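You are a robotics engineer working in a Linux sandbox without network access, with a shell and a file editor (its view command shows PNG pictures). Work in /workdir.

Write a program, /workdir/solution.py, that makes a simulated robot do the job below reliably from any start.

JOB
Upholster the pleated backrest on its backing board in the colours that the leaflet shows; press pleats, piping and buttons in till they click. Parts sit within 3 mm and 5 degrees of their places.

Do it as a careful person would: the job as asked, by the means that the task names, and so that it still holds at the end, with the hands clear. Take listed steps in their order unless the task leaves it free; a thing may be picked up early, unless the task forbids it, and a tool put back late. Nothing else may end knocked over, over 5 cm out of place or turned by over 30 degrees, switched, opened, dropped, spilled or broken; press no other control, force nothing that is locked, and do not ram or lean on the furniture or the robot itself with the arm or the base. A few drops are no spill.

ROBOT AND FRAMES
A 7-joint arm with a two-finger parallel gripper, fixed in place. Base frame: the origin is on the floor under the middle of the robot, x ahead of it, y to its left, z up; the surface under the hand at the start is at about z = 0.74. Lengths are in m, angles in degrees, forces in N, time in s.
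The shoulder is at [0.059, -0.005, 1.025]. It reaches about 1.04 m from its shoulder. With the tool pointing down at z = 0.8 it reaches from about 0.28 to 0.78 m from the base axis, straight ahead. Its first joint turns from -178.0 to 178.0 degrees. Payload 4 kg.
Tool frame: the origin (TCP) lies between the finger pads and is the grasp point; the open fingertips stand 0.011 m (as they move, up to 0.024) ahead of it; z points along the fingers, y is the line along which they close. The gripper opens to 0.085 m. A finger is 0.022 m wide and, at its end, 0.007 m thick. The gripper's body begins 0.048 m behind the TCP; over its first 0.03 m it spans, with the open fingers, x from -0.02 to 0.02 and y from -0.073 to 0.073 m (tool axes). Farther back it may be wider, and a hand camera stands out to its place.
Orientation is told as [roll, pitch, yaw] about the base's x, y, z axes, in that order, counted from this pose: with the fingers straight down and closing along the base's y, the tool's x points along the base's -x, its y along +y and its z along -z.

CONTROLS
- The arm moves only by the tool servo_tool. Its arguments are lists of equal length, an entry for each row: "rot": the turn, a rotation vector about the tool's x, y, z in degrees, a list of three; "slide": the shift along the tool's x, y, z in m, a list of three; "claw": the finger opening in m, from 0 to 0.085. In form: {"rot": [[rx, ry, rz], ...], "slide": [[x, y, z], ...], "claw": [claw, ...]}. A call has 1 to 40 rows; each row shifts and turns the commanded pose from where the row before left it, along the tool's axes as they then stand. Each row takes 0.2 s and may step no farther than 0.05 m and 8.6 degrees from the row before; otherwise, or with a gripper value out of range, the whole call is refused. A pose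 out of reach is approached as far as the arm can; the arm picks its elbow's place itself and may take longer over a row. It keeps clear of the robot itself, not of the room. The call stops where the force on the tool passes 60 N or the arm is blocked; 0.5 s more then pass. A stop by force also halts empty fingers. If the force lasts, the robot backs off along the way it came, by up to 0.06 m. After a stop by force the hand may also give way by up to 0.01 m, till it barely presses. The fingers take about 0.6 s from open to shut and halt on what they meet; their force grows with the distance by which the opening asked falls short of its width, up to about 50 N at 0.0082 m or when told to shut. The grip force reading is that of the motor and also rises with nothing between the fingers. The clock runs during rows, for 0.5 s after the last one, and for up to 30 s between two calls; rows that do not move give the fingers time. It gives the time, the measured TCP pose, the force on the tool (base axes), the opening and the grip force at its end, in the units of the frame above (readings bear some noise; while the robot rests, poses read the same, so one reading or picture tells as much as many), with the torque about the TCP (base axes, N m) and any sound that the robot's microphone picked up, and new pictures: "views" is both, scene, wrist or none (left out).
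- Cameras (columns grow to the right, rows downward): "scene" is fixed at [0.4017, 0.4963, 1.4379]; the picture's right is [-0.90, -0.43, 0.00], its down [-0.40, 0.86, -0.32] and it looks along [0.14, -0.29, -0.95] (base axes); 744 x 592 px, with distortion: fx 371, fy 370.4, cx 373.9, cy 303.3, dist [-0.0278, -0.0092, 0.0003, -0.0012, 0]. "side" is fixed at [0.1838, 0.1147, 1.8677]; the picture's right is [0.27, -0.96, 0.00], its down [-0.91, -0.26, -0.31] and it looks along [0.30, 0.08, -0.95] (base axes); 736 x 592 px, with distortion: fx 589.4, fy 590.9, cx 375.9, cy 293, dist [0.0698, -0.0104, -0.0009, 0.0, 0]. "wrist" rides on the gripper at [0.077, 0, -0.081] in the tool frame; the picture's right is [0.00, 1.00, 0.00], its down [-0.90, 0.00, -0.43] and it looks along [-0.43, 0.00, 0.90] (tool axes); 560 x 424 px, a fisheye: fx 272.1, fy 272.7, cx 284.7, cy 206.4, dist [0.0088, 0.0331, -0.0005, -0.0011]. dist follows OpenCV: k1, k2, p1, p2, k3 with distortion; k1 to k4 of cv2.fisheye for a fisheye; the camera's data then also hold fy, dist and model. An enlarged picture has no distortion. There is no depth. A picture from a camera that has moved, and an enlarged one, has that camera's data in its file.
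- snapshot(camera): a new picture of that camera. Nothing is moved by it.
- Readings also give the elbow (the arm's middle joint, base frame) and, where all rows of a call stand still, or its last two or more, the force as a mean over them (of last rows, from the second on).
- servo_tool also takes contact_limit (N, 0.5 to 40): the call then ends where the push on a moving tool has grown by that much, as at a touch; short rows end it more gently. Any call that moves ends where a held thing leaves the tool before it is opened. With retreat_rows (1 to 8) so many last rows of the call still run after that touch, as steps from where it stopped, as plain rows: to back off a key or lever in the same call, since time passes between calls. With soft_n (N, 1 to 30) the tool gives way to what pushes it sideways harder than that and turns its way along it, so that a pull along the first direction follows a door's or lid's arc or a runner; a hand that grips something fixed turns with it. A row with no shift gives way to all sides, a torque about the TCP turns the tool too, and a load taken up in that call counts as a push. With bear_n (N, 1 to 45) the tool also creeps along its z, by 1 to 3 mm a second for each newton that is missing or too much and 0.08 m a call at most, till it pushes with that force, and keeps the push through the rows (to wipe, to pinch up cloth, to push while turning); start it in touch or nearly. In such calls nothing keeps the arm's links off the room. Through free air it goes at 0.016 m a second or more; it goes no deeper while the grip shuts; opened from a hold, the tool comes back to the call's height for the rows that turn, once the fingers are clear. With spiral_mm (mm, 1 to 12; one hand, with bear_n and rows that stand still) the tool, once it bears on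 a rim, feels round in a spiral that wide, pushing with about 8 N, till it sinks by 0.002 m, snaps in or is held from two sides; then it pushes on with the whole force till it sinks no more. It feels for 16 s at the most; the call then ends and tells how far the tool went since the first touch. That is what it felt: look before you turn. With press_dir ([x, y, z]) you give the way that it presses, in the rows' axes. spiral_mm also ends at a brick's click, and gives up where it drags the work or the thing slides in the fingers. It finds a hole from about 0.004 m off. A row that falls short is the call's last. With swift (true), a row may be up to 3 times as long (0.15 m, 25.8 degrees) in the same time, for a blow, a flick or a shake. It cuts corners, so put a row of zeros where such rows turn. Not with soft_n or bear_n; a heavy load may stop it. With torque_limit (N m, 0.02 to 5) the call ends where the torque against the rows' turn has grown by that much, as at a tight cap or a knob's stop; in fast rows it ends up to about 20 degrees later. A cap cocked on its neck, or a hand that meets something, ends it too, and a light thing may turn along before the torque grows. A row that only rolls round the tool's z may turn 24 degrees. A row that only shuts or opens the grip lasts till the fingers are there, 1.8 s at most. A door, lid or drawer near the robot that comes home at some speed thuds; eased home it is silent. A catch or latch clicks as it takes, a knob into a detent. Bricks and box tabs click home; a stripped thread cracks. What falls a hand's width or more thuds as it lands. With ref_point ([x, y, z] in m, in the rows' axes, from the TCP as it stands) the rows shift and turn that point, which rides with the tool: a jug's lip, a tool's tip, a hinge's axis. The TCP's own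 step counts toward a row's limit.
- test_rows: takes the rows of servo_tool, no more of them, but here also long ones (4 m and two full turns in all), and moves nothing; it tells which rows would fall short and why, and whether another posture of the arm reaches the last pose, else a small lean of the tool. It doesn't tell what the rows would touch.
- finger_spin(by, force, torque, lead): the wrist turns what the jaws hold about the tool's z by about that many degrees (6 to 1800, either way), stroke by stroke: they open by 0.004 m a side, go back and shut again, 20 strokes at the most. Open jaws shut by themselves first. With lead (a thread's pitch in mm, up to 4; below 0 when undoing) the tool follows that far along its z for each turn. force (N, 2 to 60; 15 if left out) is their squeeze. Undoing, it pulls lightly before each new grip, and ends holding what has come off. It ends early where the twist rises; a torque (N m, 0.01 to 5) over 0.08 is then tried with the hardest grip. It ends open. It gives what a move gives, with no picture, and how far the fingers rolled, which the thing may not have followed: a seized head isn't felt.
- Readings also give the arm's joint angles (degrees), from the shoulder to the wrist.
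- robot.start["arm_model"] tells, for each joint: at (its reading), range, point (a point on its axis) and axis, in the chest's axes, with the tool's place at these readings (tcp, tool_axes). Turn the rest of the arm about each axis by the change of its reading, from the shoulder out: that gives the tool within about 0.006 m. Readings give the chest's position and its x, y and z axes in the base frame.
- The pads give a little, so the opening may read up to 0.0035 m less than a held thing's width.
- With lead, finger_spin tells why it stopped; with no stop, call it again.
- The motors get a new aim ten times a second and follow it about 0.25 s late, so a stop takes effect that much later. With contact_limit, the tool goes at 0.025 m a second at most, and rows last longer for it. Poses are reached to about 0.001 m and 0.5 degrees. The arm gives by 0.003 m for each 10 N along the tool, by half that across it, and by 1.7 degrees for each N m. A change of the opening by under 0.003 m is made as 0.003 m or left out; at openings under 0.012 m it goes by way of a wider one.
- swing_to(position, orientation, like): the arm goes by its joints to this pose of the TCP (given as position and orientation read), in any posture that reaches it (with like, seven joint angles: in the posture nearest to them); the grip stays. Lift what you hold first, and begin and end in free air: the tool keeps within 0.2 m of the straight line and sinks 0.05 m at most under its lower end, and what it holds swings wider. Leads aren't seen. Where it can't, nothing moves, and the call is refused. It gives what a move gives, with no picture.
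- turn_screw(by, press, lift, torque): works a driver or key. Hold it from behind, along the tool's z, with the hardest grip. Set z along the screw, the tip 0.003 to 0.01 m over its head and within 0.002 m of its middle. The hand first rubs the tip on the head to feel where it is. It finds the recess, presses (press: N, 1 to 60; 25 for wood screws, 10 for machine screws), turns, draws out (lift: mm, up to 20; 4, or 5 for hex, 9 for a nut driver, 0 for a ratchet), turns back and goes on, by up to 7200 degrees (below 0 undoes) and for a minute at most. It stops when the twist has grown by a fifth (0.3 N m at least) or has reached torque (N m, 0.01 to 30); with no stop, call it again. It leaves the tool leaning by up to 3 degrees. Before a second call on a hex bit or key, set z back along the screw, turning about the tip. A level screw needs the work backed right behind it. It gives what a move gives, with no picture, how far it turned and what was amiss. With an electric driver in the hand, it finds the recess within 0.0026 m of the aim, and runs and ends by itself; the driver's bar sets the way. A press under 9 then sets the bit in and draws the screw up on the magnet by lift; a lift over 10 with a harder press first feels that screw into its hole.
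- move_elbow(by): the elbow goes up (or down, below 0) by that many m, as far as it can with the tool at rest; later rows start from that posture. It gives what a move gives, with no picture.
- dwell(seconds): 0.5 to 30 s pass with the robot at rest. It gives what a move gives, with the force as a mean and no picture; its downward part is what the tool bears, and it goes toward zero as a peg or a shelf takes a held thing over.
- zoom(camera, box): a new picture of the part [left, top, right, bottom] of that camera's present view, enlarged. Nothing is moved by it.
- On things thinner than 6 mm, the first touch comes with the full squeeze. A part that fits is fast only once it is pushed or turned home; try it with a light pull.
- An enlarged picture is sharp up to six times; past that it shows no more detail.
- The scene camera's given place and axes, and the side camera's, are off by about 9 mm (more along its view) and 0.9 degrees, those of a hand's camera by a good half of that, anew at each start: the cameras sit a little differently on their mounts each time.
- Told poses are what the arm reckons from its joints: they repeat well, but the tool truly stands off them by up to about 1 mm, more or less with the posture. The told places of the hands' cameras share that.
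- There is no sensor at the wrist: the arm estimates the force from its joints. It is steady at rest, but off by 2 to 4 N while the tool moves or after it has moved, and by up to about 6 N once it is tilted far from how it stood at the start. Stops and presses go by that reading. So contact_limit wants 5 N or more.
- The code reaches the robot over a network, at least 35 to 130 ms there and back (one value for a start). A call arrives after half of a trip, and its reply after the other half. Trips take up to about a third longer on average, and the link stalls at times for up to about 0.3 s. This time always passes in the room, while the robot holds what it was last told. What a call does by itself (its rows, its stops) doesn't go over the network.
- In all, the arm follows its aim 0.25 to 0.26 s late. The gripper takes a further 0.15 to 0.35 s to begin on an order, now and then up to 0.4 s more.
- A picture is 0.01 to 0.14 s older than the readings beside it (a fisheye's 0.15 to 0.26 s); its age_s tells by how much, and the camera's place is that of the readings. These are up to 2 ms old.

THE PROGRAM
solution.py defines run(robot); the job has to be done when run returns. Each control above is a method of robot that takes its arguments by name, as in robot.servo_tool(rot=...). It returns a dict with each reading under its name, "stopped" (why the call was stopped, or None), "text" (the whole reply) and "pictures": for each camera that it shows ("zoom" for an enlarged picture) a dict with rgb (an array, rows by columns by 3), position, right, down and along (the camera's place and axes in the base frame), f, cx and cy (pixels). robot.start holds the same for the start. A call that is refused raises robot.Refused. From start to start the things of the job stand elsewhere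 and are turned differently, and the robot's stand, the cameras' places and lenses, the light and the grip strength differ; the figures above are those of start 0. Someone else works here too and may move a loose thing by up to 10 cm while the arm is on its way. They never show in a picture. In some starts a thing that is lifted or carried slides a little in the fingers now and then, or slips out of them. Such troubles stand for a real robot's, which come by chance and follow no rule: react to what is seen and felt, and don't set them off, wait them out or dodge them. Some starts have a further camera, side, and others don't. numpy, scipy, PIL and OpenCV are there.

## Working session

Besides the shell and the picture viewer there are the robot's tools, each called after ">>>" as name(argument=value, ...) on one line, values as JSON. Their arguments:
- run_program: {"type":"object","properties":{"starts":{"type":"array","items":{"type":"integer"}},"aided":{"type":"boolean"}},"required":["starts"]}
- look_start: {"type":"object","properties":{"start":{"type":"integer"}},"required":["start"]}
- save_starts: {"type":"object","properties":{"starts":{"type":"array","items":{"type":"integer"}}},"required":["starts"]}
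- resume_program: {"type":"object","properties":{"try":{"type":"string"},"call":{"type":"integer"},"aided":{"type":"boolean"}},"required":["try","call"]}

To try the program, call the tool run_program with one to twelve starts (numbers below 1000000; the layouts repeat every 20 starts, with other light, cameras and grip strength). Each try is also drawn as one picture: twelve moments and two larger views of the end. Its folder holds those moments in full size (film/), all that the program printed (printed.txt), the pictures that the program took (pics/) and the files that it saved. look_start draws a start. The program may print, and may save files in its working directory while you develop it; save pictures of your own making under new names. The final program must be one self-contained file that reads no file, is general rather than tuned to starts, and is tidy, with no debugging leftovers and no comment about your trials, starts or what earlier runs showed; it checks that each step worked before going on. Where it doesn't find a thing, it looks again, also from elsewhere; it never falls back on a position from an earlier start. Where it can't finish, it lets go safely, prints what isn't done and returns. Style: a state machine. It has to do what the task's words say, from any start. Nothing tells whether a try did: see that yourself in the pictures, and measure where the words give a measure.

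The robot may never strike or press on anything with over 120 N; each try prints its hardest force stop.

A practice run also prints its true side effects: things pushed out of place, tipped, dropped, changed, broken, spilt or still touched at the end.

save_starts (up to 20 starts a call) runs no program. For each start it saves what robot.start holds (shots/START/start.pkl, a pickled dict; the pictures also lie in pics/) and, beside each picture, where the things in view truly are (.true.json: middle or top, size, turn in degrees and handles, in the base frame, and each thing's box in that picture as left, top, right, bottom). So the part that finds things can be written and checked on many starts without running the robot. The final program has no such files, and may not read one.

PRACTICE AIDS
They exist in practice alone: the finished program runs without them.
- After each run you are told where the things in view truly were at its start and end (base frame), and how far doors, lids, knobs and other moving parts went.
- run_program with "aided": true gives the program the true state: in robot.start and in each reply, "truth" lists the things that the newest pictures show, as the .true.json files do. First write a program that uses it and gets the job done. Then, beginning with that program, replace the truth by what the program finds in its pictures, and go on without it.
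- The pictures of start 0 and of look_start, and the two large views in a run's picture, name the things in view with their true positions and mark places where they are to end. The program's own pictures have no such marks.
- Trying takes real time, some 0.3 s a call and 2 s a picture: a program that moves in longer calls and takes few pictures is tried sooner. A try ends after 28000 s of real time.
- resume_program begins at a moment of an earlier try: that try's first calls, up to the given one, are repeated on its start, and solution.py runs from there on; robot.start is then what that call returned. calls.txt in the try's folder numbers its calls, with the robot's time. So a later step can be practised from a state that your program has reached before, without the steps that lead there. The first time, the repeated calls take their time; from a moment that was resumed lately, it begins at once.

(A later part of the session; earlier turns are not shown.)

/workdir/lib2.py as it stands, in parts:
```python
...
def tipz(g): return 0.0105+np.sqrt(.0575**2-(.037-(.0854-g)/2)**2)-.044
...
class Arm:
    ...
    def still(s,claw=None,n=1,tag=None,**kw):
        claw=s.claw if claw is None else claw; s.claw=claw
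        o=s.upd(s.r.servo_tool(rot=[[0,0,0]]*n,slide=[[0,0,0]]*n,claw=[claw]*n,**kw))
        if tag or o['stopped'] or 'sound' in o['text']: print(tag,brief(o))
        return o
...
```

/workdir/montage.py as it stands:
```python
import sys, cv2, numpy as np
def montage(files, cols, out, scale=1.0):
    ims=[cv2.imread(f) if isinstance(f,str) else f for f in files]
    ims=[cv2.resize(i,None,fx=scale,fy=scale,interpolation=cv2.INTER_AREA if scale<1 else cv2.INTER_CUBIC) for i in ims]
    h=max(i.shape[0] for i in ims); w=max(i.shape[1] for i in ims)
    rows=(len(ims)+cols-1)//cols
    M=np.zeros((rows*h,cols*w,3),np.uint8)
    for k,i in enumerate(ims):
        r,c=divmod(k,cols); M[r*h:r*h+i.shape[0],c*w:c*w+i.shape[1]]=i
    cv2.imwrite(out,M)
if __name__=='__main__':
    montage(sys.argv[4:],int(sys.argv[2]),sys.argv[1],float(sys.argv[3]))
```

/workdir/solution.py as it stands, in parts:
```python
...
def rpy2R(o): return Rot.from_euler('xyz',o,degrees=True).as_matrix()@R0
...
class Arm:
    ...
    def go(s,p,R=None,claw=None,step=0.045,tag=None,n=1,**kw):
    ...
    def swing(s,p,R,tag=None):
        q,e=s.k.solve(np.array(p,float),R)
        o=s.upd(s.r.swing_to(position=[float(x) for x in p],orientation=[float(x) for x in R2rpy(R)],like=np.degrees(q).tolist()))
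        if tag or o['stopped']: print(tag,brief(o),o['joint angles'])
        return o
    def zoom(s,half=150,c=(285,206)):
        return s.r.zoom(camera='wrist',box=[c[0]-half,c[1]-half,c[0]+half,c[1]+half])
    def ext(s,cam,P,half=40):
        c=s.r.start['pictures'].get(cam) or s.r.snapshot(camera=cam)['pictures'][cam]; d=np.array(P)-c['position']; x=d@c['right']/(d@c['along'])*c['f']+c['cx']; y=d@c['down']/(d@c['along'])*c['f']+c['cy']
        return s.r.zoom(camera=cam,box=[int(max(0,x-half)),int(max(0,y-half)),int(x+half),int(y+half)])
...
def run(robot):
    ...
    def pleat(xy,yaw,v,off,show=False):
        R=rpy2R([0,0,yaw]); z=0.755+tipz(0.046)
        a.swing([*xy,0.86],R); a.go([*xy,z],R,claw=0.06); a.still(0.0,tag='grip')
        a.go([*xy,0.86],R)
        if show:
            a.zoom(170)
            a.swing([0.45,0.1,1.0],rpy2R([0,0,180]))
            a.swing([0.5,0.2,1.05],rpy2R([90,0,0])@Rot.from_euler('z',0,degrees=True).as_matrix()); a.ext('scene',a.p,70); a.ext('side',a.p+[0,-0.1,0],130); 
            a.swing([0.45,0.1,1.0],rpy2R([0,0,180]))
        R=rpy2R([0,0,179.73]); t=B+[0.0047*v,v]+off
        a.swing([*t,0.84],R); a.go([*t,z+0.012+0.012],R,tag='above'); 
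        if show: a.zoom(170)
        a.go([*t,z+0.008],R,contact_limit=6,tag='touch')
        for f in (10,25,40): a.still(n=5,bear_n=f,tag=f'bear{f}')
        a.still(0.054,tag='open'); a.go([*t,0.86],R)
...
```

>>> run_program(starts=[7])

```text
start 7: the program crashed; ended at 13 s after 7 calls; force stops 0; side effects: rest pleat2 is still touched; picture: runs/006_start7/film.png
truly, at the start (base frame, m): vinyl bolster middle [0.468, -0.253, 0.76], turned -88.0 degrees; vinyl bolster middle [0.492, -0.348, 0.76], turned -91.0 degrees; vinyl pleat middle [0.322, 0.083, 0.758], turned -15.0 degrees; vinyl pleat middle [0.587, 0.287, 0.758], turned -85.0 degrees; vinyl pleat middle [0.362, 0.394, 0.758], turned -95.0 degrees; vinyl pleat middle [0.57, 0.216, 0.758], turned -90.0 degrees; vinyl pleat middle [0.403, 0.319, 0.758], turned -88.0 degrees; tufting button middle [0.294, 0.31, 0.747], turned 164.0 degrees; tufting button middle [0.666, 0.424, 0.748], turned -33.0 degrees; tufting button middle [0.528, 0.151, 0.754], turned 61.0 degrees; tufting button middle [0.519, 0.451, 0.747], turned 178.0 degrees; tufting button middle [0.362, 0.219, 0.747], turned 146.0 degrees; tufting button middle [0.543, 0.334, 0.748], turned -15.0 degrees; piping strip middle [0.346, -0.535, 0.746], turned -116.0 degrees; piping strip middle [0.566, -0.406, 0.762], turned -90.0 degrees; piping strip middle [0.394, -0.45, 0.762], turned -90.0 degrees
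truly, at the end (base frame, m): vinyl bolster middle [0.468, -0.253, 0.76], turned -88.0 degrees; vinyl bolster middle [0.492, -0.348, 0.76], turned -91.0 degrees; vinyl pleat middle [0.322, 0.083, 0.758], turned -15.0 degrees; vinyl pleat middle [0.587, 0.287, 0.758], turned -85.0 degrees; vinyl pleat middle [0.45, 0.099, 0.978], turned -90.0 degrees; vinyl pleat middle [0.57, 0.216, 0.758], turned -90.0 degrees; vinyl pleat middle [0.403, 0.319, 0.758], turned -88.0 degrees; tufting button middle [0.294, 0.31, 0.747], turned 164.0 degrees; tufting button middle [0.666, 0.424, 0.748], turned -33.0 degrees; tufting button middle [0.528, 0.151, 0.754], turned 61.0 degrees; tufting button middle [0.519, 0.451, 0.747], turned 178.0 degrees; tufting button middle [0.362, 0.219, 0.747], turned 146.0 degrees; tufting button middle [0.543, 0.334, 0.748], turned -15.0 degrees; piping strip middle [0.346, -0.535, 0.746], turned -116.0 degrees; piping strip middle [0.566, -0.406, 0.762], turned -90.0 degrees; piping strip middle [0.394, -0.45, 0.762], turned -90.0 degrees
grip [0.362, 0.3932, 0.7761] [0.0, -0.1, 175.0] F[-0.3, -0.1, 0.1] T[-0.01, 0.02, -0.06] gap 0.0459 49.5 t8.4 mean force: [-0.3, -0.33, -0.05]
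Traceback (most recent call last):
  File "solution.py", line 97, in run
    pleat((0.362,0.394),175,0,[0,0],True)
    ~~~~~^^^^^^^^^^^^^^^^^^^^^^^^^^^^^^^^
  File "solution.py", line 89, in pleat
    a.swing([0.5,0.2,1.05],rpy2R([90,0,0])@Rot.from_euler('z',0,degrees=True).as_matrix()); a.ext('scene',a.p,70); a.ext('side',a.p+[0,-0.1,0],130);
    ~~~~~~~^^^^^^^^^^^^^^^^^^^^^^^^^^^^^^^^^^^^^^^^^^^^^^^^^^^^^^^^^^^^^^^^^^^^^^^^^^^^^^^
  File "solution.py", line 68, in swing
    o=s.upd(s.r.swing_to(position=[float(x) for x in p],orientation=[float(x) for x in R2rpy(R)],like=np.degrees(q).tolist()))
            ~~~~~~~~~~~~^^^^^^^^^^^^^^^^^^^^^^^^^^^^^^^^^^^^^^^^^^^^^^^^^^^^^^^^^^^^^^^^^^^^^^^^^^^^^^^^^^^^^^^^^^^^^^^^^^^^^
Refused: it found no way there; nothing moved
```

```bash
cd /workdir; P=$(ls -d runs/* | tail -1); cat $P/printed.txt | head -14 | cut -c1-250;  python3 montage.py v/m2.png 3 0.9 $(ls $P/pics/*zoom.png | head -6)
```

```text
grip [0.362, 0.3932, 0.7761] [0.0, -0.1, 175.0] F[-0.3, -0.1, 0.1] T[-0.01, 0.02, -0.06] gap 0.0459 49.5 t8.4 mean force: [-0.3, -0.33, -0.05]
Traceback (most recent call last):
  File "solution.py", line 97, in run
    pleat((0.362,0.394),175,0,[0,0],True)
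    ~~~~~^^^^^^^^^^^^^^^^^^^^^^^^^^^^^^^^
  File "solution.py", line 89, in pleat
    a.swing([0.5,0.2,1.05],rpy2R([90,0,0])@Rot.from_euler('z',0,degrees=True).as_matrix()); a.ext('scene',a.p,70); a.ext('side',a.p+[0,-0.1,0],130);
    ~~~~~~~^^^^^^^^^^^^^^^^^^^^^^^^^^^^^^^^^^^^^^^^^^^^^^^^^^^^^^^^^^^^^^^^^^^^^^^^^^^^^^^
  File "solution.py", line 68, in swing
    o=s.upd(s.r.swing_to(position=[float(x) for x in p],orientation=[float(x) for x in R2rpy(R)],like=np.degrees(q).tolist()))
```

View /workdir/v/m2.png

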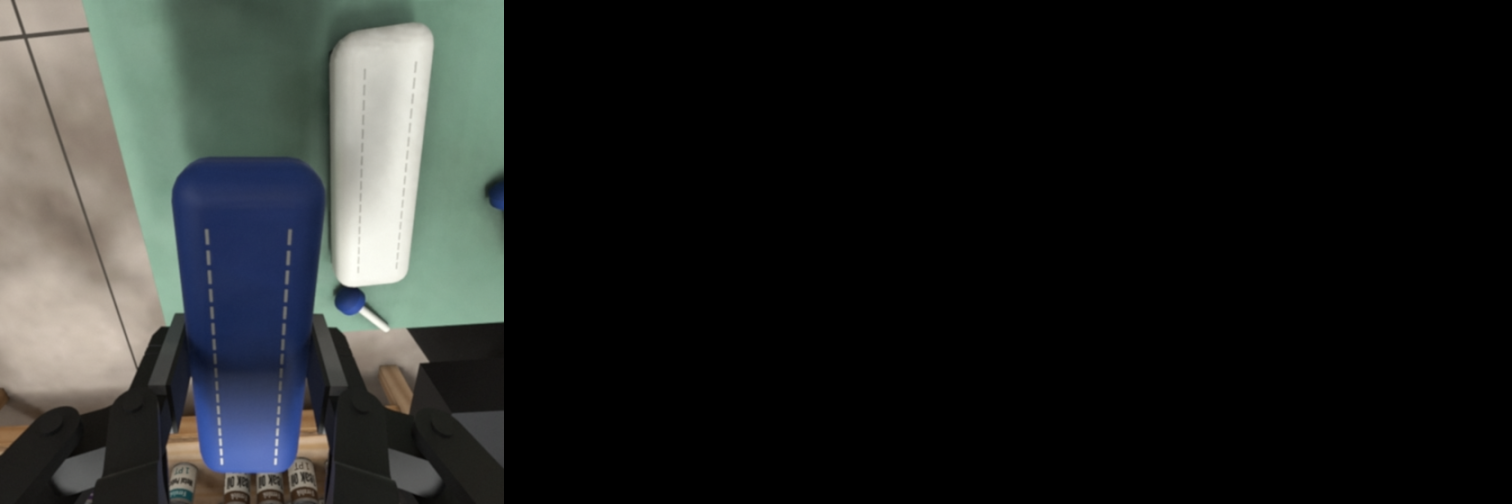

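```bash
cd /workdir; python3 - <<'E'
s=open('solution.py').read()
i=s.index("            a.swing([0.5,0.2,1.05]"); j=s.index("        R=rpy2R([0,0,179.73])")
s=s[:i]+"""            a.go([0.45,0.22,1.05],Rot.from_euler('x',85,degrees=True).as_matrix()@rpy2R([0,0,180]),tag='hor'); a.ext('scene',a.p,90); a.ext('side',a.p+[0,-0.1,0],130)
            a.go([0.45,0.22,1.05],a.R@Rot.from_euler('z',90,degrees=True).as_matrix(),tag='hor'); a.ext('side',a.p+[0,-0.1,0],130)
            a.go([0.45,0.1,1.0],rpy2R([0,0,180]))
"""+s[j:]
s=s.replace("            a.zoom(170)\n","",1)
open('solution.py','w').write(s)
E
```

```text
(no output)
```

>>> run_program(starts=[7])

```text
start 7: the program ran to its end; ended at 91 s after 57 calls; force stops 0; side effects: none; picture: runs/007_start7/film.png
truly, at the start (base frame, m): vinyl bolster middle [0.468, -0.253, 0.76], turned -88.0 degrees; vinyl bolster middle [0.492, -0.348, 0.76], turned -91.0 degrees; vinyl pleat middle [0.322, 0.083, 0.758], turned -15.0 degrees; vinyl pleat middle [0.587, 0.287, 0.758], turned -85.0 degrees; vinyl pleat middle [0.362, 0.394, 0.758], turned -95.0 degrees; vinyl pleat middle [0.57, 0.216, 0.758], turned -90.0 degrees; vinyl pleat middle [0.403, 0.319, 0.758], turned -88.0 degrees; tufting button middle [0.294, 0.31, 0.747], turned 164.0 degrees; tufting button middle [0.666, 0.424, 0.748], turned -33.0 degrees; tufting button middle [0.528, 0.151, 0.754], turned 61.0 degrees; tufting button middle [0.519, 0.451, 0.747], turned 178.0 degrees; tufting button middle [0.362, 0.219, 0.747], turned 146.0 degrees; tufting button middle [0.543, 0.334, 0.748], turned -15.0 degrees; piping strip middle [0.346, -0.535, 0.746], turned -116.0 degrees; piping strip middle [0.566, -0.406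, 0.762], turned -90.0 degrees; piping strip middle [0.394, -0.45, 0.762], turned -90.0 degrees
truly, at the end (base frame, m): vinyl bolster middle [0.468, -0.253, 0.76], turned -88.0 degrees; vinyl bolster middle [0.492, -0.348, 0.76], turned -91.0 degrees; vinyl pleat middle [0.322, 0.083, 0.758], turned -15.0 degrees; vinyl pleat middle [0.499, 0.042, 0.775], turned -90.0 degrees; vinyl pleat middle [0.495, -0.02, 0.77], turned -90.0 degrees; vinyl pleat middle [0.495, -0.082, 0.77], turned -91.0 degrees; vinyl pleat middle [0.5, -0.154, 0.774], turned -90.0 degrees; tufting button middle [0.294, 0.31, 0.747], turned 164.0 degrees; tufting button middle [0.666, 0.424, 0.748], turned -33.0 degrees; tufting button middle [0.528, 0.151, 0.754], turned 61.0 degrees; tufting button middle [0.519, 0.451, 0.747], turned 178.0 degrees; tufting button middle [0.362, 0.219, 0.748], turned 147.0 degrees; tufting button middle [0.544, 0.338, 0.748], turned 56.0 degrees; piping strip middle [0.346, -0.535, 0.746], turned -116.0 degrees; piping strip middle [0.566, -0.406, 0.762], turned -90.0 degrees; piping strip middle [0.394, -0.45, 0.762], turned -90.0 degrees
97, 22.57]
bear40 [0.4986, 0.0423, 0.7932] [0.1, 0.3, 179.8] F[-10.1, -1.9, 39.7] T[0.21, 0.27, 0.0] gap 0.0459 49.3 t49.7 mean force: [-9.9, -1.49, 37.9]
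open [0.4986, 0.0424, 0.7931] [0.1, 0.3, 179.8] F[-0.7, -0.2, 0.1] T[0.1, 0.03, 0.03] gap 0.0548 0.0 t51.4 mean force: [-0.66, -0.21, 0.45]
grip [0.5702, 0.2151, 0.7764] [0.1, 0.3, -179.7] F[0.5, -1.1, 1.0] T[0.22, 0.1, 0.04] gap 0.0459 49.8 t57.6 mean force: [0.41, -0.96, 1.07]
above [0.4959, -0.0817, 0.7999] [0.2, 0.3, 179.8] F[-1.0, -1.3, 0.4] T[0.23, -0.14, 0.03] gap 0.0459 49.0 t61.9 
touch [0.4954, -0.0817, 0.7898] [-0.1, -0.2, 179.9] F[-0.2, -0.7, 0.8] T[0.26, -0.05, 0.0] gap 0.0459 49.7 t63.2 stopped in row 1: the force on the tool changed by as much as was asked; the commanded pose now lies on the row's line, as far along as the tool got
bear10 [0.4962, -0.0817, 0.7895] [0.0, 0.1, 179.9] F[-0.5, -0.8, 7.7] T[0.21, -0.06, 0.0] gap 0.0459 49.6 t64.8 mean force: [-1.7, -0.56, 8.04]
bear25 [0.4964, -0.0817, 0.7893] [0.1, 0.1, 179.9] F[-5.3, -0.2, 24.5] T[0.25, 0.08, 0.01] gap 0.0459 49.8 t66.4 mean force: [-4.67, -0.2, 22.72]
bear40 [0.4956, -0.0817, 0.7882] [0.1, 0.2, 179.9] F[-10.1, 1.6, 38.9] T[0.27, 0.13, 0.01] gap 0.0459 49.4 t68.0 mean force: [-9.38, 1.18, 36.94] | heard: snap
open [0.496, -0.0826, 0.7884] [0.0, 0.1, 180.0] F[-1.8, -2.4, 1.7] T[0.21, -0.03, 0.08] gap 0.0535 0.1 t69.5 mean force: [-0.84, -1.87, 0.69]
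grip [0.4024, 0.3187, 0.7767] [0.1, -0.1, -178.0] F[-0.3, -0.1, 0.0] T[0.03, 0.0, 0.04] gap 0.0459 49.6 t76.7 mean force: [-0.32, -0.62, 0.32]
above [0.4976, -0.1485, 0.8004] [0.2, -0.2, 179.7] F[-0.1, -1.8, 0.0] T[0.22, 0.04, -0.01] gap 0.0459 49.5 t82.3 
touch [0.4978, -0.1494, 0.7937] [0.0, -0.1, 179.7] F[-1.1, -0.2, 0.8] T[0.14, -0.12, 0.0] gap 0.0459 50.1 t83.7 stopped in row 1: the force on the tool changed by as much as was asked; the commanded pose now lies on the row's line, as far along as the tool got
bear10 [0.4986, -0.1497, 0.7938] [0.0, 0.1, 179.7] F[-2.5, -0.8, 8.8] T[0.15, -0.28, 0.04] gap 0.0459 49.7 t85.3 mean force: [-2.55, -1.09, 8.54]
bear25 [0.4987, -0.1498, 0.7937] [0.0, 0.2, 179.7] F[-7.2, -0.2, 24.3] T[0.26, 0.02, 0.08] gap 0.0459 50.1 t86.9 mean force: [-6.59, -0.19, 22.62]
bear40 [0.4988, -0.1499, 0.7937] [-0.1, 0.3, 179.8] F[-11.1, 1.0, 40.4] T[0.35, 0.33, 0.1] gap 0.0459 49.7 t88.4 mean force: [-10.92, 0.98, 38.0]
open [0.4992, -0.1499, 0.7935] [-0.1, 0.3, 179.8] F[0.6, -1.0, 0.0] T[0.09, 0.16, 0.06] gap 0.0548 0.7 t90.4 mean force: [0.38, -0.82, 0.06]
```

```bash
cd /workdir; P=$(ls -d runs/* | tail -1); cat $P/printed.txt | head -14 | cut -c1-250;  python3 montage.py v/m2.png 3 0.85 $(ls $P/pics/*zoom.png | head -6)
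```

```text
grip [0.362, 0.3932, 0.7761] [0.0, -0.1, 175.0] F[-0.3, -0.1, 0.1] T[-0.01, 0.02, -0.06] gap 0.0459 49.5 t8.4 mean force: [-0.3, -0.33, -0.05]
hor [0.4507, 0.221, 1.0488] [-85.0, 0.1, -180.0] F[-4.5, -2.9, 1.0] T[-0.24, -0.26, -0.89] gap 0.0459 49.4 t15.3 
hor [0.4503, 0.2203, 1.0498] [-3.4, -84.8, 93.2] F[-3.1, -2.7, -0.1] T[-0.15, -0.26, -0.74] gap 0.0459 49.8 t18.5 
above [0.4956, -0.0211, 0.8002] [0.1, 0.2, 179.4] F[-0.2, -0.7, -0.7] T[0.08, -0.02, 0.02] gap 0.0459 50.0 t25.2 
touch [0.4952, -0.0197, 0.7885] [0.0, 0.0, 179.9] F[0.5, 2.0, -6.3] T[0.05, 0.1, 0.01] gap 0.0459 49.9 t26.7 heard: snap | stopped in row 1: the force on the tool changed by as much as was asked; the commanded pose now lies on the row's line, as far 
bear10 [0.4952, -0.0197, 0.7885] [0.0, 0.0, 180.0] F[-4.0, 3.0, 9.6] T[0.05, 0.22, -0.03] gap 0.0459 49.8 t28.3 mean force: [-3.92, 2.91, 9.42]
bear25 [0.4952, -0.0197, 0.7884] [0.0, 0.0, 180.0] F[-7.7, 3.0, 24.1] T[0.08, 0.37, -0.03] gap 0.0459 50.0 t29.8 mean force: [-7.4, 3.07, 22.76]
bear40 [0.4951, -0.0197, 0.7884] [0.0, 0.2, 180.0] F[-12.1, 3.0, 38.8] T[0.1, 0.43, -0.03] gap 0.0459 50.2 t31.4 mean force: [-11.64, 3.14, 37.68]
open [0.4952, -0.0197, 0.7885] [0.0, 0.2, 179.9] F[-0.3, -0.7, 1.0] T[0.06, -0.06, -0.04] gap 0.0548 0.2 t32.8 mean force: [-0.49, -0.24, 1.08]
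grip [0.5864, 0.2869, 0.7764] [-0.1, 0.0, -174.8] F[-0.6, -0.8, 0.5] T[0.25, -0.19, 0.02] gap 0.0459 50.1 t39.3 mean force: [-0.58, -0.47, 0.33]
above [0.4982, 0.0421, 0.8004] [0.1, -0.1, 179.8] F[-0.6, 0.0, -1.2] T[-0.02, -0.04, 0.03] gap 0.0459 50.0 t43.5 
touch [0.4981, 0.0417, 0.7936] [0.1, -0.2, 179.8] F[-1.1, -0.4, 2.1] T[0.12, -0.03, 0.0] gap 0.0459 49.9 t44.8 stopped in row 1: the force on the tool changed by as much as was asked; the commanded pose now lies on the row's line, as far along as the
bear10 [0.4988, 0.0423, 0.7934] [0.1, 0.1, 179.8] F[-4.5, -0.2, 12.6] T[0.05, -0.35, -0.03] gap 0.0459 49.9 t46.4 mean force: [-1.91, -1.33, 8.53]
bear25 [0.4986, 0.0423, 0.7932] [0.1, 0.3, 179.8] F[-6.8, -1.0, 23.7] T[0.19, -0.38, -0.04] gap 0.0459 49.4 t48.1 mean force: [-5.78, -0.97, 22.57]
```

View /workdir/v/m2.png

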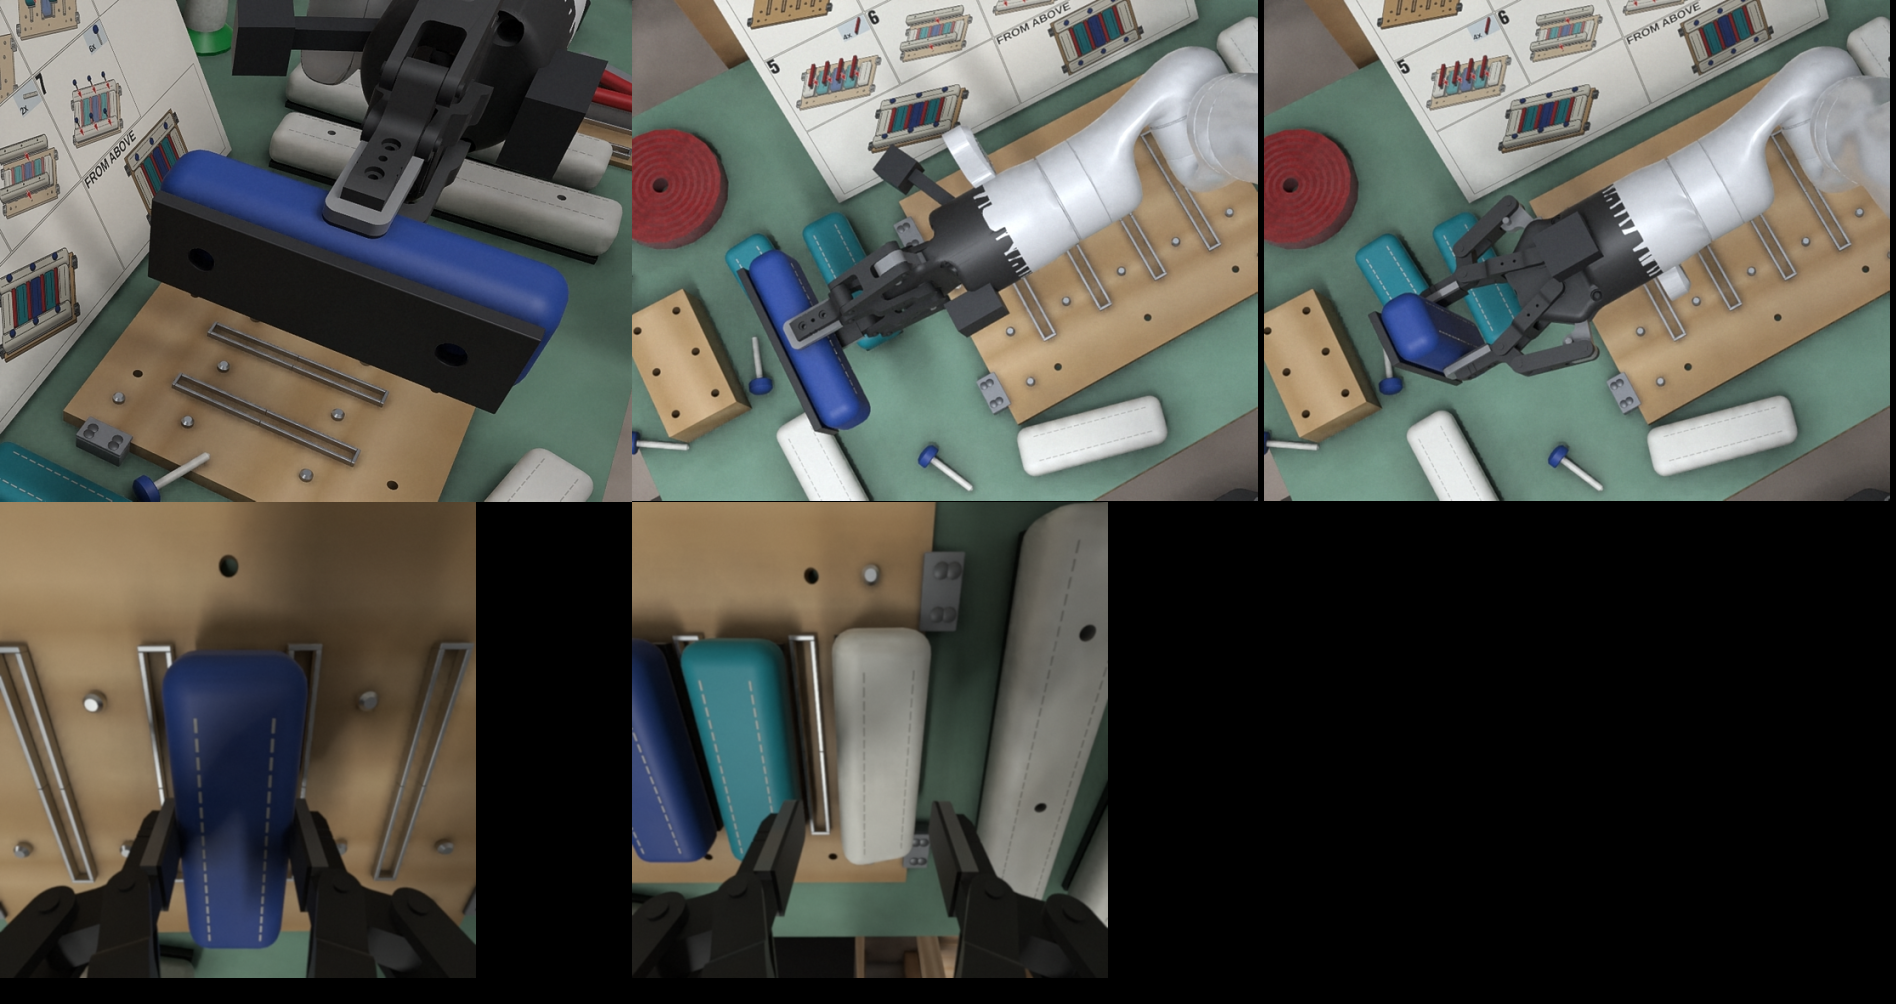

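```bash
cd /workdir
cat kin.py lib2.py > solution.py; cat >> solution.py <<'E'
def run(robot):
    a=Arm(robot)
    B=np.array([0.495,-0.0197])
    def pleat(xy,yaw,v,off):
        R=rpy2R([0,0,yaw]); z=0.755+tipz(0.046)
        a.swing([*xy,0.86],R); a.go([*xy,z],R,claw=0.06); a.still(0.0)
        a.go([*xy,0.86],R)
        R=rpy2R([0,0,180]); t=B+[0,v]+off
        a.swing([*t,0.84],R); a.go([*t,z+0.012+0.012],R); 
        a.go([*t,z+0.008],R,contact_limit=6,tag='touch')
        a.still(n=5,bear_n=40,spiral_mm=5,tag='spiral')
        a.still(0.054); a.go([*t,0.86],R)
    pleat((0.362,0.394),175,0,[0,0])
    pleat((0.587,0.287),185,0.063,[0.003,0.0])
    pleat((0.57,0.216),180,-0.063,[0,0.003])
    pleat((0.403,0.319),182,-0.126,[0,0])
    R=rpy2R([0,0,180])
    a.go([0.495,-0.0197,0.83],R,claw=0.0); a.still()
    print('call mark',a.last['clock'])
    for dv in (0.0,0.024,0.027,0.0285,0.0315):
        a.go([0.495,-0.0197+dv,0.818],R); a.go([0.495,-0.0197+dv,0.79],R,contact_limit=5,n=10,tag=f'probe{dv}'); a.go([0.495,-0.0197+dv,0.818],R)
    a.go([0.495,0,0.86],R,claw=0.03)
    def strip(xy,v,depth):
        z=0.779-depth+tipz(0.013)
        a.swing([*xy,0.86],R); a.go([*xy,z],R,claw=0.03); a.still(0.0,tag='grip'); a.go([*xy,0.87],R,tag='up')
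        t=B+[0,v]
        a.swing([*t,0.86],R); a.go([*t,z+0.03],R); a.zoom(150)
        a.go([*t,z+0.003],R,contact_limit=5,n=10,tag='touch')
        a.still(0.02,tag='open'); a.go([*t,0.84],R); a.zoom(150); a.still(0.0)
        a.go([*t,0.80],R,contact_limit=5,n=10,tag='touch'); a.still(n=5,bear_n=40,tag='press'); a.go([*t,0.86],R,claw=0.03); a.zoom(150)
    strip((0.566,-0.406),0.0315,0.008)
    strip((0.394,-0.45),-0.0315,0.004)
E
```

```text
(no output)
```

>>> run_program(starts=[7])

```text
start 7: the program ran to its end; ended at 184 s after 90 calls; force stops 0; side effects: none; picture: runs/008_start7/film.png
truly, at the start (base frame, m): vinyl bolster middle [0.468, -0.253, 0.76], turned -88.0 degrees; vinyl bolster middle [0.492, -0.348, 0.76], turned -91.0 degrees; vinyl pleat middle [0.322, 0.083, 0.758], turned -15.0 degrees; vinyl pleat middle [0.587, 0.287, 0.758], turned -85.0 degrees; vinyl pleat middle [0.362, 0.394, 0.758], turned -95.0 degrees; vinyl pleat middle [0.57, 0.216, 0.758], turned -90.0 degrees; vinyl pleat middle [0.403, 0.319, 0.758], turned -88.0 degrees; tufting button middle [0.294, 0.31, 0.747], turned 164.0 degrees; tufting button middle [0.666, 0.424, 0.748], turned -33.0 degrees; tufting button middle [0.528, 0.151, 0.754], turned 61.0 degrees; tufting button middle [0.519, 0.451, 0.747], turned 178.0 degrees; tufting button middle [0.362, 0.219, 0.747], turned 146.0 degrees; tufting button middle [0.543, 0.334, 0.748], turned -15.0 degrees; piping strip middle [0.346, -0.535, 0.746], turned -116.0 degrees; piping strip middle [0.566, -0.406, 0.762], turned -90.0 degrees; piping strip middle [0.394, -0.45, 0.762], turned -90.0 degrees
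truly, at the end (base frame, m): vinyl bolster middle [0.468, -0.253, 0.76], turned -88.0 degrees; vinyl bolster middle [0.492, -0.348, 0.76], turned -91.0 degrees; vinyl pleat middle [0.322, 0.083, 0.758], turned -15.0 degrees; vinyl pleat middle [0.495, 0.042, 0.77], turned -90.0 degrees; vinyl pleat middle [0.495, -0.02, 0.771], turned -90.0 degrees; vinyl pleat middle [0.569, 0.215, 0.758], turned -99.0 degrees; vinyl pleat middle [0.495, -0.144, 0.77], turned -90.0 degrees; tufting button middle [0.294, 0.31, 0.747], turned 164.0 degrees; tufting button middle [0.666, 0.424, 0.748], turned -33.0 degrees; tufting button middle [0.528, 0.151, 0.754], turned 61.0 degrees; tufting button middle [0.519, 0.451, 0.747], turned 178.0 degrees; tufting button middle [0.362, 0.219, 0.748], turned 147.0 degrees; tufting button middle [0.544, 0.338, 0.748], turned 56.0 degrees; piping strip middle [0.346, -0.535, 0.746], turned -116.0 degrees; piping strip middle [0.495, 0.011, 0.769], turned -90.0 degrees; piping strip middle [0.495, -0.051, 0.769], turned -90.0 degrees
 commanded pose now lies on the row's line, as far along as the tool got
probe0.0315 [0.4947, 0.0114, 0.8014] [-0.1, 0.1, 180.0] F[-0.8, 0.0, 1.2] T[0.05, -0.01, 0.15] gap 0.0 38.5 t137.2 stopped in row 8: the force on the tool changed by as much as was asked; the commanded pose now lies on the row's line, as far along as the tool got
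grip [0.5667, -0.4058, 0.7948] [-0.2, 0.2, 180.0] F[-1.2, -0.9, 0.9] T[0.14, -0.16, -0.02] gap 0.0129 50.0 t144.8 mean force: [-1.09, -0.88, 0.88]
up [0.5658, -0.4059, 0.8698] [0.0, -0.1, 180.0] F[-0.5, -0.9, -0.1] T[0.18, -0.04, 0.0] gap 0.0129 50.2 t145.9 
touch [0.495, 0.0121, 0.8094] [0.0, -0.1, 180.0] F[-0.7, 0.5, 1.0] T[0.01, -0.25, 0.01] gap 0.0129 50.3 t152.2 stopped in row 8: the force on the tool changed by as much as was asked; the commanded pose now lies on the row's line, as far along as the tool got
open [0.4951, 0.012, 0.8108] [-0.3, 0.3, 180.0] F[-2.1, 0.5, 3.7] T[0.02, -0.27, 0.0] gap 0.0195 0.1 t153.4 mean force: [-1.54, 0.58, 2.77]
touch [0.4955, 0.0117, 0.8101] [-0.1, -0.2, 180.0] F[-0.8, -0.2, 1.2] T[0.03, 0.03, 0.07] gap 0.0 39.7 t157.6 stopped in row 9: the force on the tool changed by as much as was asked; the commanded pose now lies on the row's line, as far along as the tool got
press [0.495, 0.0112, 0.8086] [-0.1, 0.0, -180.0] F[-11.5, -0.8, 40.2] T[0.09, 0.31, 0.11] gap 0.0 40.0 t159.2 mean force: [-8.67, -0.79, 29.28] | heard: snap
grip [0.3942, -0.4489, 0.7989] [-0.2, 0.1, -179.9] F[-0.6, -0.6, -0.2] T[0.14, -0.2, 0.0] gap 0.0129 49.5 t167.7 mean force: [-0.58, -0.18, -0.08]
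up [0.3935, -0.4505, 0.8709] [-0.1, 0.2, -179.9] F[-0.5, -0.8, -0.3] T[0.17, -0.22, -0.09] gap 0.0129 49.9 t168.8 
touch [0.4947, -0.0515, 0.8099] [-0.2, 0.1, -180.0] F[-0.6, -1.0, 1.5] T[0.21, -0.09, 0.01] gap 0.0129 49.8 t175.2 stopped in row 9: the force on the tool changed by as much as was asked; the commanded pose now lies on the row's line, as far along as the tool got
open [0.4947, -0.0519, 0.8105] [-0.2, 0.1, 180.0] F[-1.0, -1.9, 3.5] T[0.06, -0.15, -0.06] gap 0.0195 0.2 t176.4 mean force: [-0.98, -1.65, 2.52]
touch [0.4944, -0.0515, 0.81] [0.1, -0.3, 179.7] F[0.0, -0.4, 1.4] T[0.27, 0.02, 0.08] gap 0.0 40.5 t181.1 stopped in row 9: the force on the tool changed by as much as was asked; the commanded pose now lies on the row's line, as far along as the tool got
press [0.4941, -0.0515, 0.8086] [0.1, 0.0, 179.7] F[-11.0, 0.7, 40.3] T[0.28, 0.31, -0.01] gap 0.0 40.3 t182.6 mean force: [-8.0, -0.26, 29.25] | heard: snap
```

```bash
cd /workdir; P=$(ls -d runs/* | tail -1); cat $P/printed.txt | head -16 | cut -c1-330;  python3 montage.py v/m2.png 3 0.8 $(ls $P/pics/*zoom.png | head -6); tail -3 $P/calls.txt
```

```text
touch [0.4951, -0.0194, 0.7896] [0.1, 0.1, 180.0] F[-0.5, -1.0, 1.5] T[0.19, -0.05, 0.01] gap 0.0459 49.5 t15.4 stopped in row 1: the force on the tool changed by as much as was asked; the commanded pose now lies on the row's line, as far along as the tool got
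spiral [0.4961, -0.0196, 0.79] [0.1, -0.1, 179.0] F[-6.5, -2.7, 9.1] T[-0.01, 0.12, 0.69] gap 0.0459 49.8 t32.5 mean force: [-0.28, -1.24, 8.39] | the tool went since the first touch: [0.0006, -0.0001, 0.0]
touch [0.4985, 0.0429, 0.7938] [0.1, 0.1, 179.7] F[-1.7, -1.8, 1.0] T[0.26, -0.22, 0.06] gap 0.0459 49.5 t46.0 stopped in row 1: the force on the tool changed by as much as was asked; the commanded pose now lies on the row's line, as far along as the tool got
spiral [0.4946, 0.0425, 0.7884] [0.1, 0.0, 179.8] F[1.3, -1.1, 1.7] T[0.14, 0.12, -0.02] gap 0.0459 49.5 t51.9 mean force: [-1.57, -1.79, 11.34] | the tool went since the first touch: [-0.0043, -0.0006, -0.0054] | heard: snap | stopped in row 5: it sank and bears again, or is held from two sides; the commanded
None [0.5707, 0.2152, 0.8603] [-0.4, 0.2, 179.7] F[-0.2, -1.1, 0.0] T[0.11, -0.06, -0.01] gap 0.0347 0.1 t60.2 stopped in row 2: the held thing left the tool; the commanded pose is now the measured one
touch [0.4947, -0.0798, 0.784] [0.1, 0.1, 179.9] F[0.0, -1.0, 0.8] T[0.22, 0.01, 0.17] gap 0.0 27.1 t64.7 
spiral [0.4966, -0.0853, 0.7758] [0.0, 0.5, 179.9] F[3.5, 1.3, 7.7] T[0.28, 0.09, -0.06] gap 0.0 27.5 t82.3 mean force: [-0.87, -1.0, 7.77] | the tool went since the first touch: [0.0021, -0.0059, 0.0001]
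touch [0.4949, -0.1438, 0.7886] [-0.3, 0.0, 179.8] F[-2.1, 1.4, 2.1] T[0.21, -0.23, 0.02] gap 0.0459 49.7 t99.0 heard: snap | stopped in row 1: the force on the tool changed by as much as was asked; the commanded pose now lies on the row's line, as far along as the tool got
spiral [0.497, -0.1439, 0.7878] [-0.5, -0.2, -179.4] F[-1.7, 8.3, 5.8] T[0.16, -0.17, -1.26] gap 0.0459 49.8 t116.2 mean force: [-0.99, -0.92, 10.68] | the tool went since the first touch: [0.002, -0.0001, -0.0007]
call mark 121.2
probe0.0 [0.4948, -0.0201, 0.8133] [0.0, 0.1, -180.0] F[-0.6, -0.4, 1.4] T[0.04, 0.06, 0.01] gap 0.0 39.2 t123.4 stopped in row 4: the force on the tool changed by as much as was asked; the commanded pose now lies on the row's line, as far along as the tool got
probe0.024 [0.4952, 0.0047, 0.8096] [-0.2, -0.4, -179.9] F[-0.1, -0.5, 1.6] T[0.18, -0.07, -0.06] gap 0.0 38.9 t126.6 stopped in row 6: the force on the tool changed by as much as was asked; the commanded pose now lies on the row's line, as far along as the tool got
probe0.027 [0.4948, 0.0075, 0.8052] [-0.1, 0.0, 180.0] F[-1.3, -0.6, 1.2] T[0.23, 0.02, 0.03] gap 0.0 39.1 t130.2 stopped in row 7: the force on the tool changed by as much as was asked; the commanded pose now lies on the row's line, as far along as the tool got
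probe0.0285 [0.4948, 0.009, 0.8044] [-0.1, 0.2, 180.0] F[-0.3, -0.2, 2.1] T[0.09, -0.04, 0.04] gap 0.0 39.4 t133.6 stopped in row 7: the force on the tool changed by as much as was asked; the commanded pose now lies on the row's line, as far along as the tool got
probe0.0315 [0.4947, 0.0114, 0.8014] [-0.1, 0.1, 180.0] F[-0.8, 0.0, 1.2] T[0.05, -0.01, 0.15] gap 0.0 38.5 t137.2 stopped in row 8: the force on the tool changed by as much as was asked; the commanded pose now lies on the row's line, as far along as the tool got
grip [0.5667, -0.4058, 0.7948] [-0.2, 0.2, 180.0] F[-1.2, -0.9, 0.9] T[0.14, -0.16, -0.02] gap 0.0129 50.0 t144.8 mean force: [-1.09, -0.88, 0.88]
88 182.6 s servo_tool
89 184.1 s servo_tool
90 184.2 s zoom
```

View /workdir/v/m2.png

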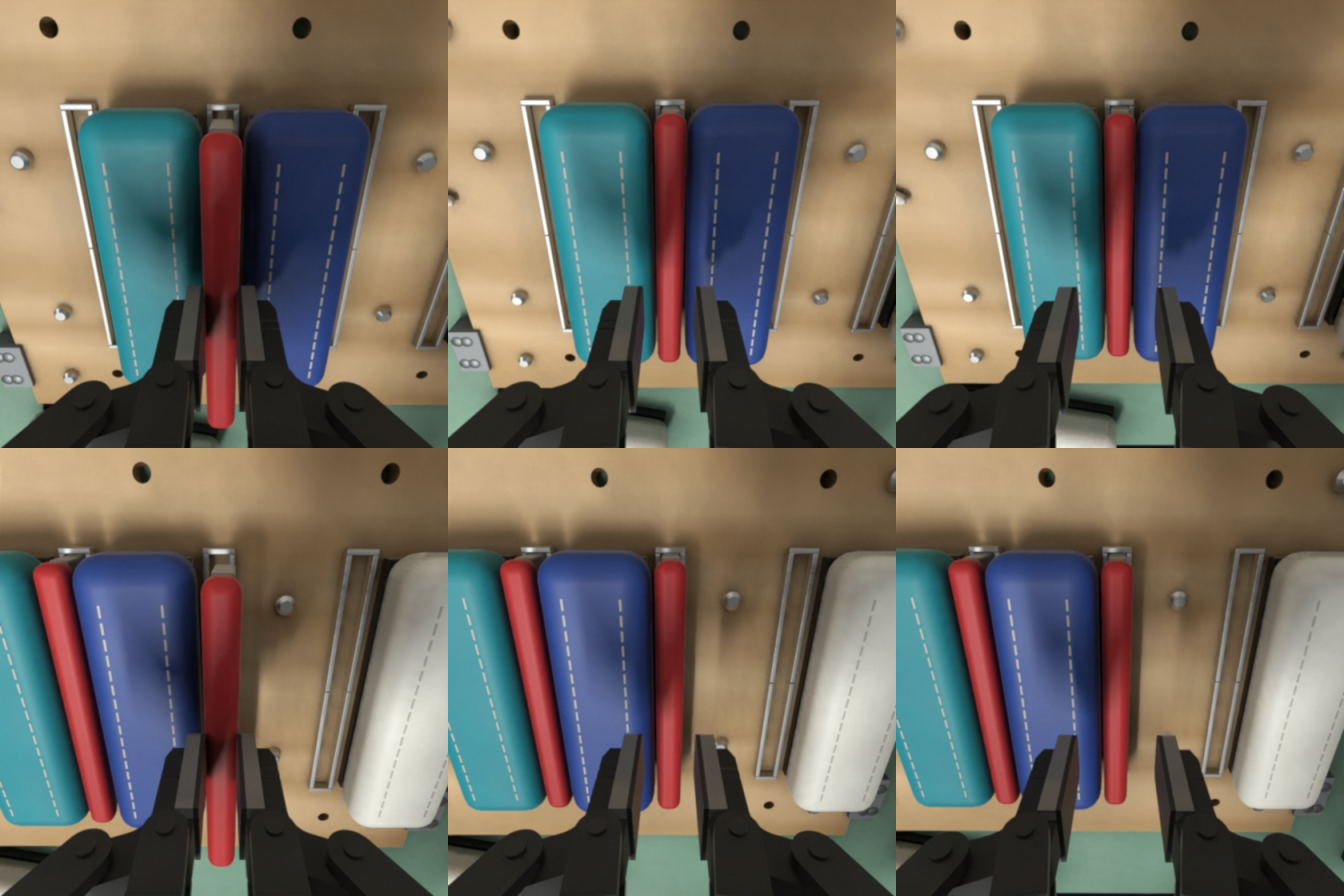

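```bash
cd /workdir
cat kin.py lib2.py > solution.py; cat >> solution.py <<'E'
def run(robot):
    a=Arm(robot)
    B=np.array([0.495,-0.0195])
    def pleat(xy,yaw,v):
        z=0.755+tipz(0.046)
        R=rpy2R([0,0,yaw]); a.swing([*xy,0.86],R)
        for i in range(3):
            a.go([*xy,z],R,claw=0.066); a.still(0.0)
            if not a.go([*xy,0.86],R)['stopped']: break
            a.go([*xy,0.86],R,claw=0.066)
        R=rpy2R([0,0,180]); t=B+[0,v]
        a.swing([*t,0.84],R); a.go([*t,z+0.012+0.012],R); 
        o=a.go([*t,z+0.008],R,contact_limit=6)
        if 'snap' not in o['text'] and a.p[2]>z+0.0155: o=a.still(n=5,bear_n=40,spiral_mm=5,tag='spiral')
        if 'snap' not in o['text']: o=a.still(n=5,bear_n=40,tag='bear')
        a.still(0.054); a.go([*t,0.86],R)
    pleat((0.362,0.394),175,0)
    pleat((0.587,0.287),185,0.063)
    pleat((0.57,0.216),180,-0.063)
    pleat((0.403,0.319),182,-0.126)
E
```

```text
(no output)
```

>>> run_program(starts=[7])

```text
start 7: the program ran to its end; ended at 84 s after 40 calls; force stops 0; side effects: none; picture: runs/009_start7/film.png
truly, at the start (base frame, m): vinyl bolster middle [0.468, -0.253, 0.76], turned -88.0 degrees; vinyl bolster middle [0.492, -0.348, 0.76], turned -91.0 degrees; vinyl pleat middle [0.322, 0.083, 0.758], turned -15.0 degrees; vinyl pleat middle [0.587, 0.287, 0.758], turned -85.0 degrees; vinyl pleat middle [0.362, 0.394, 0.758], turned -95.0 degrees; vinyl pleat middle [0.57, 0.216, 0.758], turned -90.0 degrees; vinyl pleat middle [0.403, 0.319, 0.758], turned -88.0 degrees; tufting button middle [0.294, 0.31, 0.747], turned 164.0 degrees; tufting button middle [0.666, 0.424, 0.748], turned -33.0 degrees; tufting button middle [0.528, 0.151, 0.754], turned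 61.0 degrees; tufting button middle [0.519, 0.451, 0.747], turned 178.0 degrees; tufting button middle [0.362, 0.219, 0.747], turned 146.0 degrees; tufting button middle [0.543, 0.334, 0.748], turned -15.0 degrees; piping strip middle [0.346, -0.535, 0.746], turned -116.0 degrees; piping strip middle [0.566, -0.406, 0.762], turned -90.0 degrees; piping strip middle [0.394, -0.45, 0.762], turned -90.0 degrees
truly, at the end (base frame, m): vinyl bolster middle [0.468, -0.253, 0.76], turned -88.0 degrees; vinyl bolster middle [0.492, -0.348, 0.76], turned -91.0 degrees; vinyl pleat middle [0.322, 0.083, 0.758], turned -15.0 degrees; vinyl pleat middle [0.495, 0.042, 0.77], turned -90.0 degrees; vinyl pleat middle [0.55, -0.019, 0.775], turned -90.0 degrees; vinyl pleat middle [0.495, -0.082, 0.77], turned -91.0 degrees; vinyl pleat middle [0.495, -0.144, 0.77], turned -90.0 degrees; tufting button middle [0.294, 0.31, 0.747], turned 164.0 degrees; tufting button middle [0.666, 0.424, 0.748], turned -33.0 degrees; tufting button middle [0.528, 0.151, 0.754], turned 61.0 degrees; tufting button middle [0.519, 0.451, 0.747], turned 178.0 degrees; tufting button middle [0.362, 0.219, 0.748], turned 147.0 degrees; tufting button middle [0.544, 0.338, 0.748], turned 56.0 degrees; piping strip middle [0.346, -0.535, 0.746], turned -116.0 degrees; piping strip middle [0.566, -0.406, 0.762], turned -90.0 degrees; piping strip middle [0.394, -0.45, 0.762], turned -90.0 degrees
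None [0.4947, -0.02, 0.7907] [-0.3, -0.1, 180.0] F[-1.1, -1.0, 2.5] T[0.18, 0.02, 0.1] gap 0.0469 45.9 t15.5 stopped in row 1: the force on the tool changed by as much as was asked; the commanded pose now lies on the row's line, as far along as the tool got
bear [0.4958, -0.0204, 0.7898] [-0.4, 0.6, -179.7] F[-10.3, -1.4, 38.7] T[0.3, 0.02, 0.25] gap 0.0465 44.2 t17.1 mean force: [-8.36, -1.44, 28.8]
None [0.4951, 0.0426, 0.7902] [-0.1, 0.2, 179.9] F[0.1, -1.2, 0.8] T[0.29, 0.03, 0.07] gap 0.0459 50.0 t30.9 stopped in row 1: the force on the tool changed by as much as was asked; the commanded pose now lies on the row's line, as far along as the tool got
bear [0.4952, 0.0423, 0.7887] [-0.1, 0.3, 179.9] F[-10.6, -4.5, 41.0] T[0.26, 0.41, 0.07] gap 0.0459 49.8 t32.4 mean force: [-7.26, -3.47, 29.42] | heard: snap
None [0.4952, -0.0813, 0.8008] [0.2, -0.1, 179.9] F[-0.6, -0.6, 1.2] T[0.1, 0.06, 0.03] gap 0.0446 49.0 t46.1 stopped in row 1: the force on the tool changed by as much as was asked; the commanded pose now lies on the row's line, as far along as the tool got
spiral [0.4962, -0.0815, 0.8011] [0.4, 0.2, 179.4] F[0.1, -1.5, 6.0] T[0.2, 0.05, 0.12] gap 0.0446 47.7 t63.3 mean force: [-0.11, -1.26, 8.32] | the tool went since the first touch: [0.0006, 0.0, 0.0004]
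bear [0.4955, -0.0814, 0.8] [0.4, 0.4, 179.4] F[-9.2, -0.1, 39.4] T[0.29, 0.32, 0.21] gap 0.0439 47.5 t64.9 mean force: [-7.32, -0.3, 31.57] | heard: snap
None [0.4945, -0.1436, 0.7892] [-0.4, -0.3, 179.8] F[-1.8, 1.3, -1.6] T[0.18, -0.04, 0.01] gap 0.0459 49.7 t82.0 heard: snap | stopped in row 1: the force on the tool changed by as much as was asked; the commanded pose now lies on the row's line, as far along as the tool got
```

```bash
cd /workdir; P=$(ls -d runs/* | tail -1); tail -1 $P/calls.txt; grep -c snap $P/printed.txt
```

```text
40 84.3 s servo_tool
3
```

```bash
cd /workdir; P=$(ls -d runs/* | tail -1); head -3 $P/printed.txt | cut -c1-250; head -14 $P/calls.txt | tr '\n' ';'; ls $P/film;  python3 montage.py v/m2.png 3 0.8 $(ls $P/film/*.png | head -6)
```

```text
None [0.4947, -0.02, 0.7907] [-0.3, -0.1, 180.0] F[-1.1, -1.0, 2.5] T[0.18, 0.02, 0.1] gap 0.0469 45.9 t15.5 stopped in row 1: the force on the tool changed by as much as was asked; the commanded pose now lies on the row's line, as far along as the t
bear [0.4958, -0.0204, 0.7898] [-0.4, 0.6, -179.7] F[-10.3, -1.4, 38.7] T[0.3, 0.02, 0.25] gap 0.0465 44.2 t17.1 mean force: [-8.36, -1.44, 28.8]
None [0.4951, 0.0426, 0.7902] [-0.1, 0.2, 179.9] F[0.1, -1.2, 0.8] T[0.29, 0.03, 0.07] gap 0.0459 50.0 t30.9 stopped in row 1: the force on the tool changed by as much as was asked; the commanded pose now lies on the row's line, as far along as the t
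1 5.3 s swing_to;2 6.8 s servo_tool;3 8.5 s servo_tool;4 9.4 s servo_tool;5 13.3 s swing_to;6 14.1 s servo_tool;7 15.5 s servo_tool;8 17.1 s servo_tool;9 18.6 s servo_tool;10 19.7 s servo_tool;11 22.2 s swing_to;12 23.4 s servo_tool;13 25.2 s servo_tool;14 26.2 s servo_tool;00_0s.png
01_5s.png
02_13s.png
03_19s.png
04_25s.png
05_31s.png
06_37s.png
07_44s.png
08_63s.png
09_71s.png
10_80s.png
11_84s.png
```

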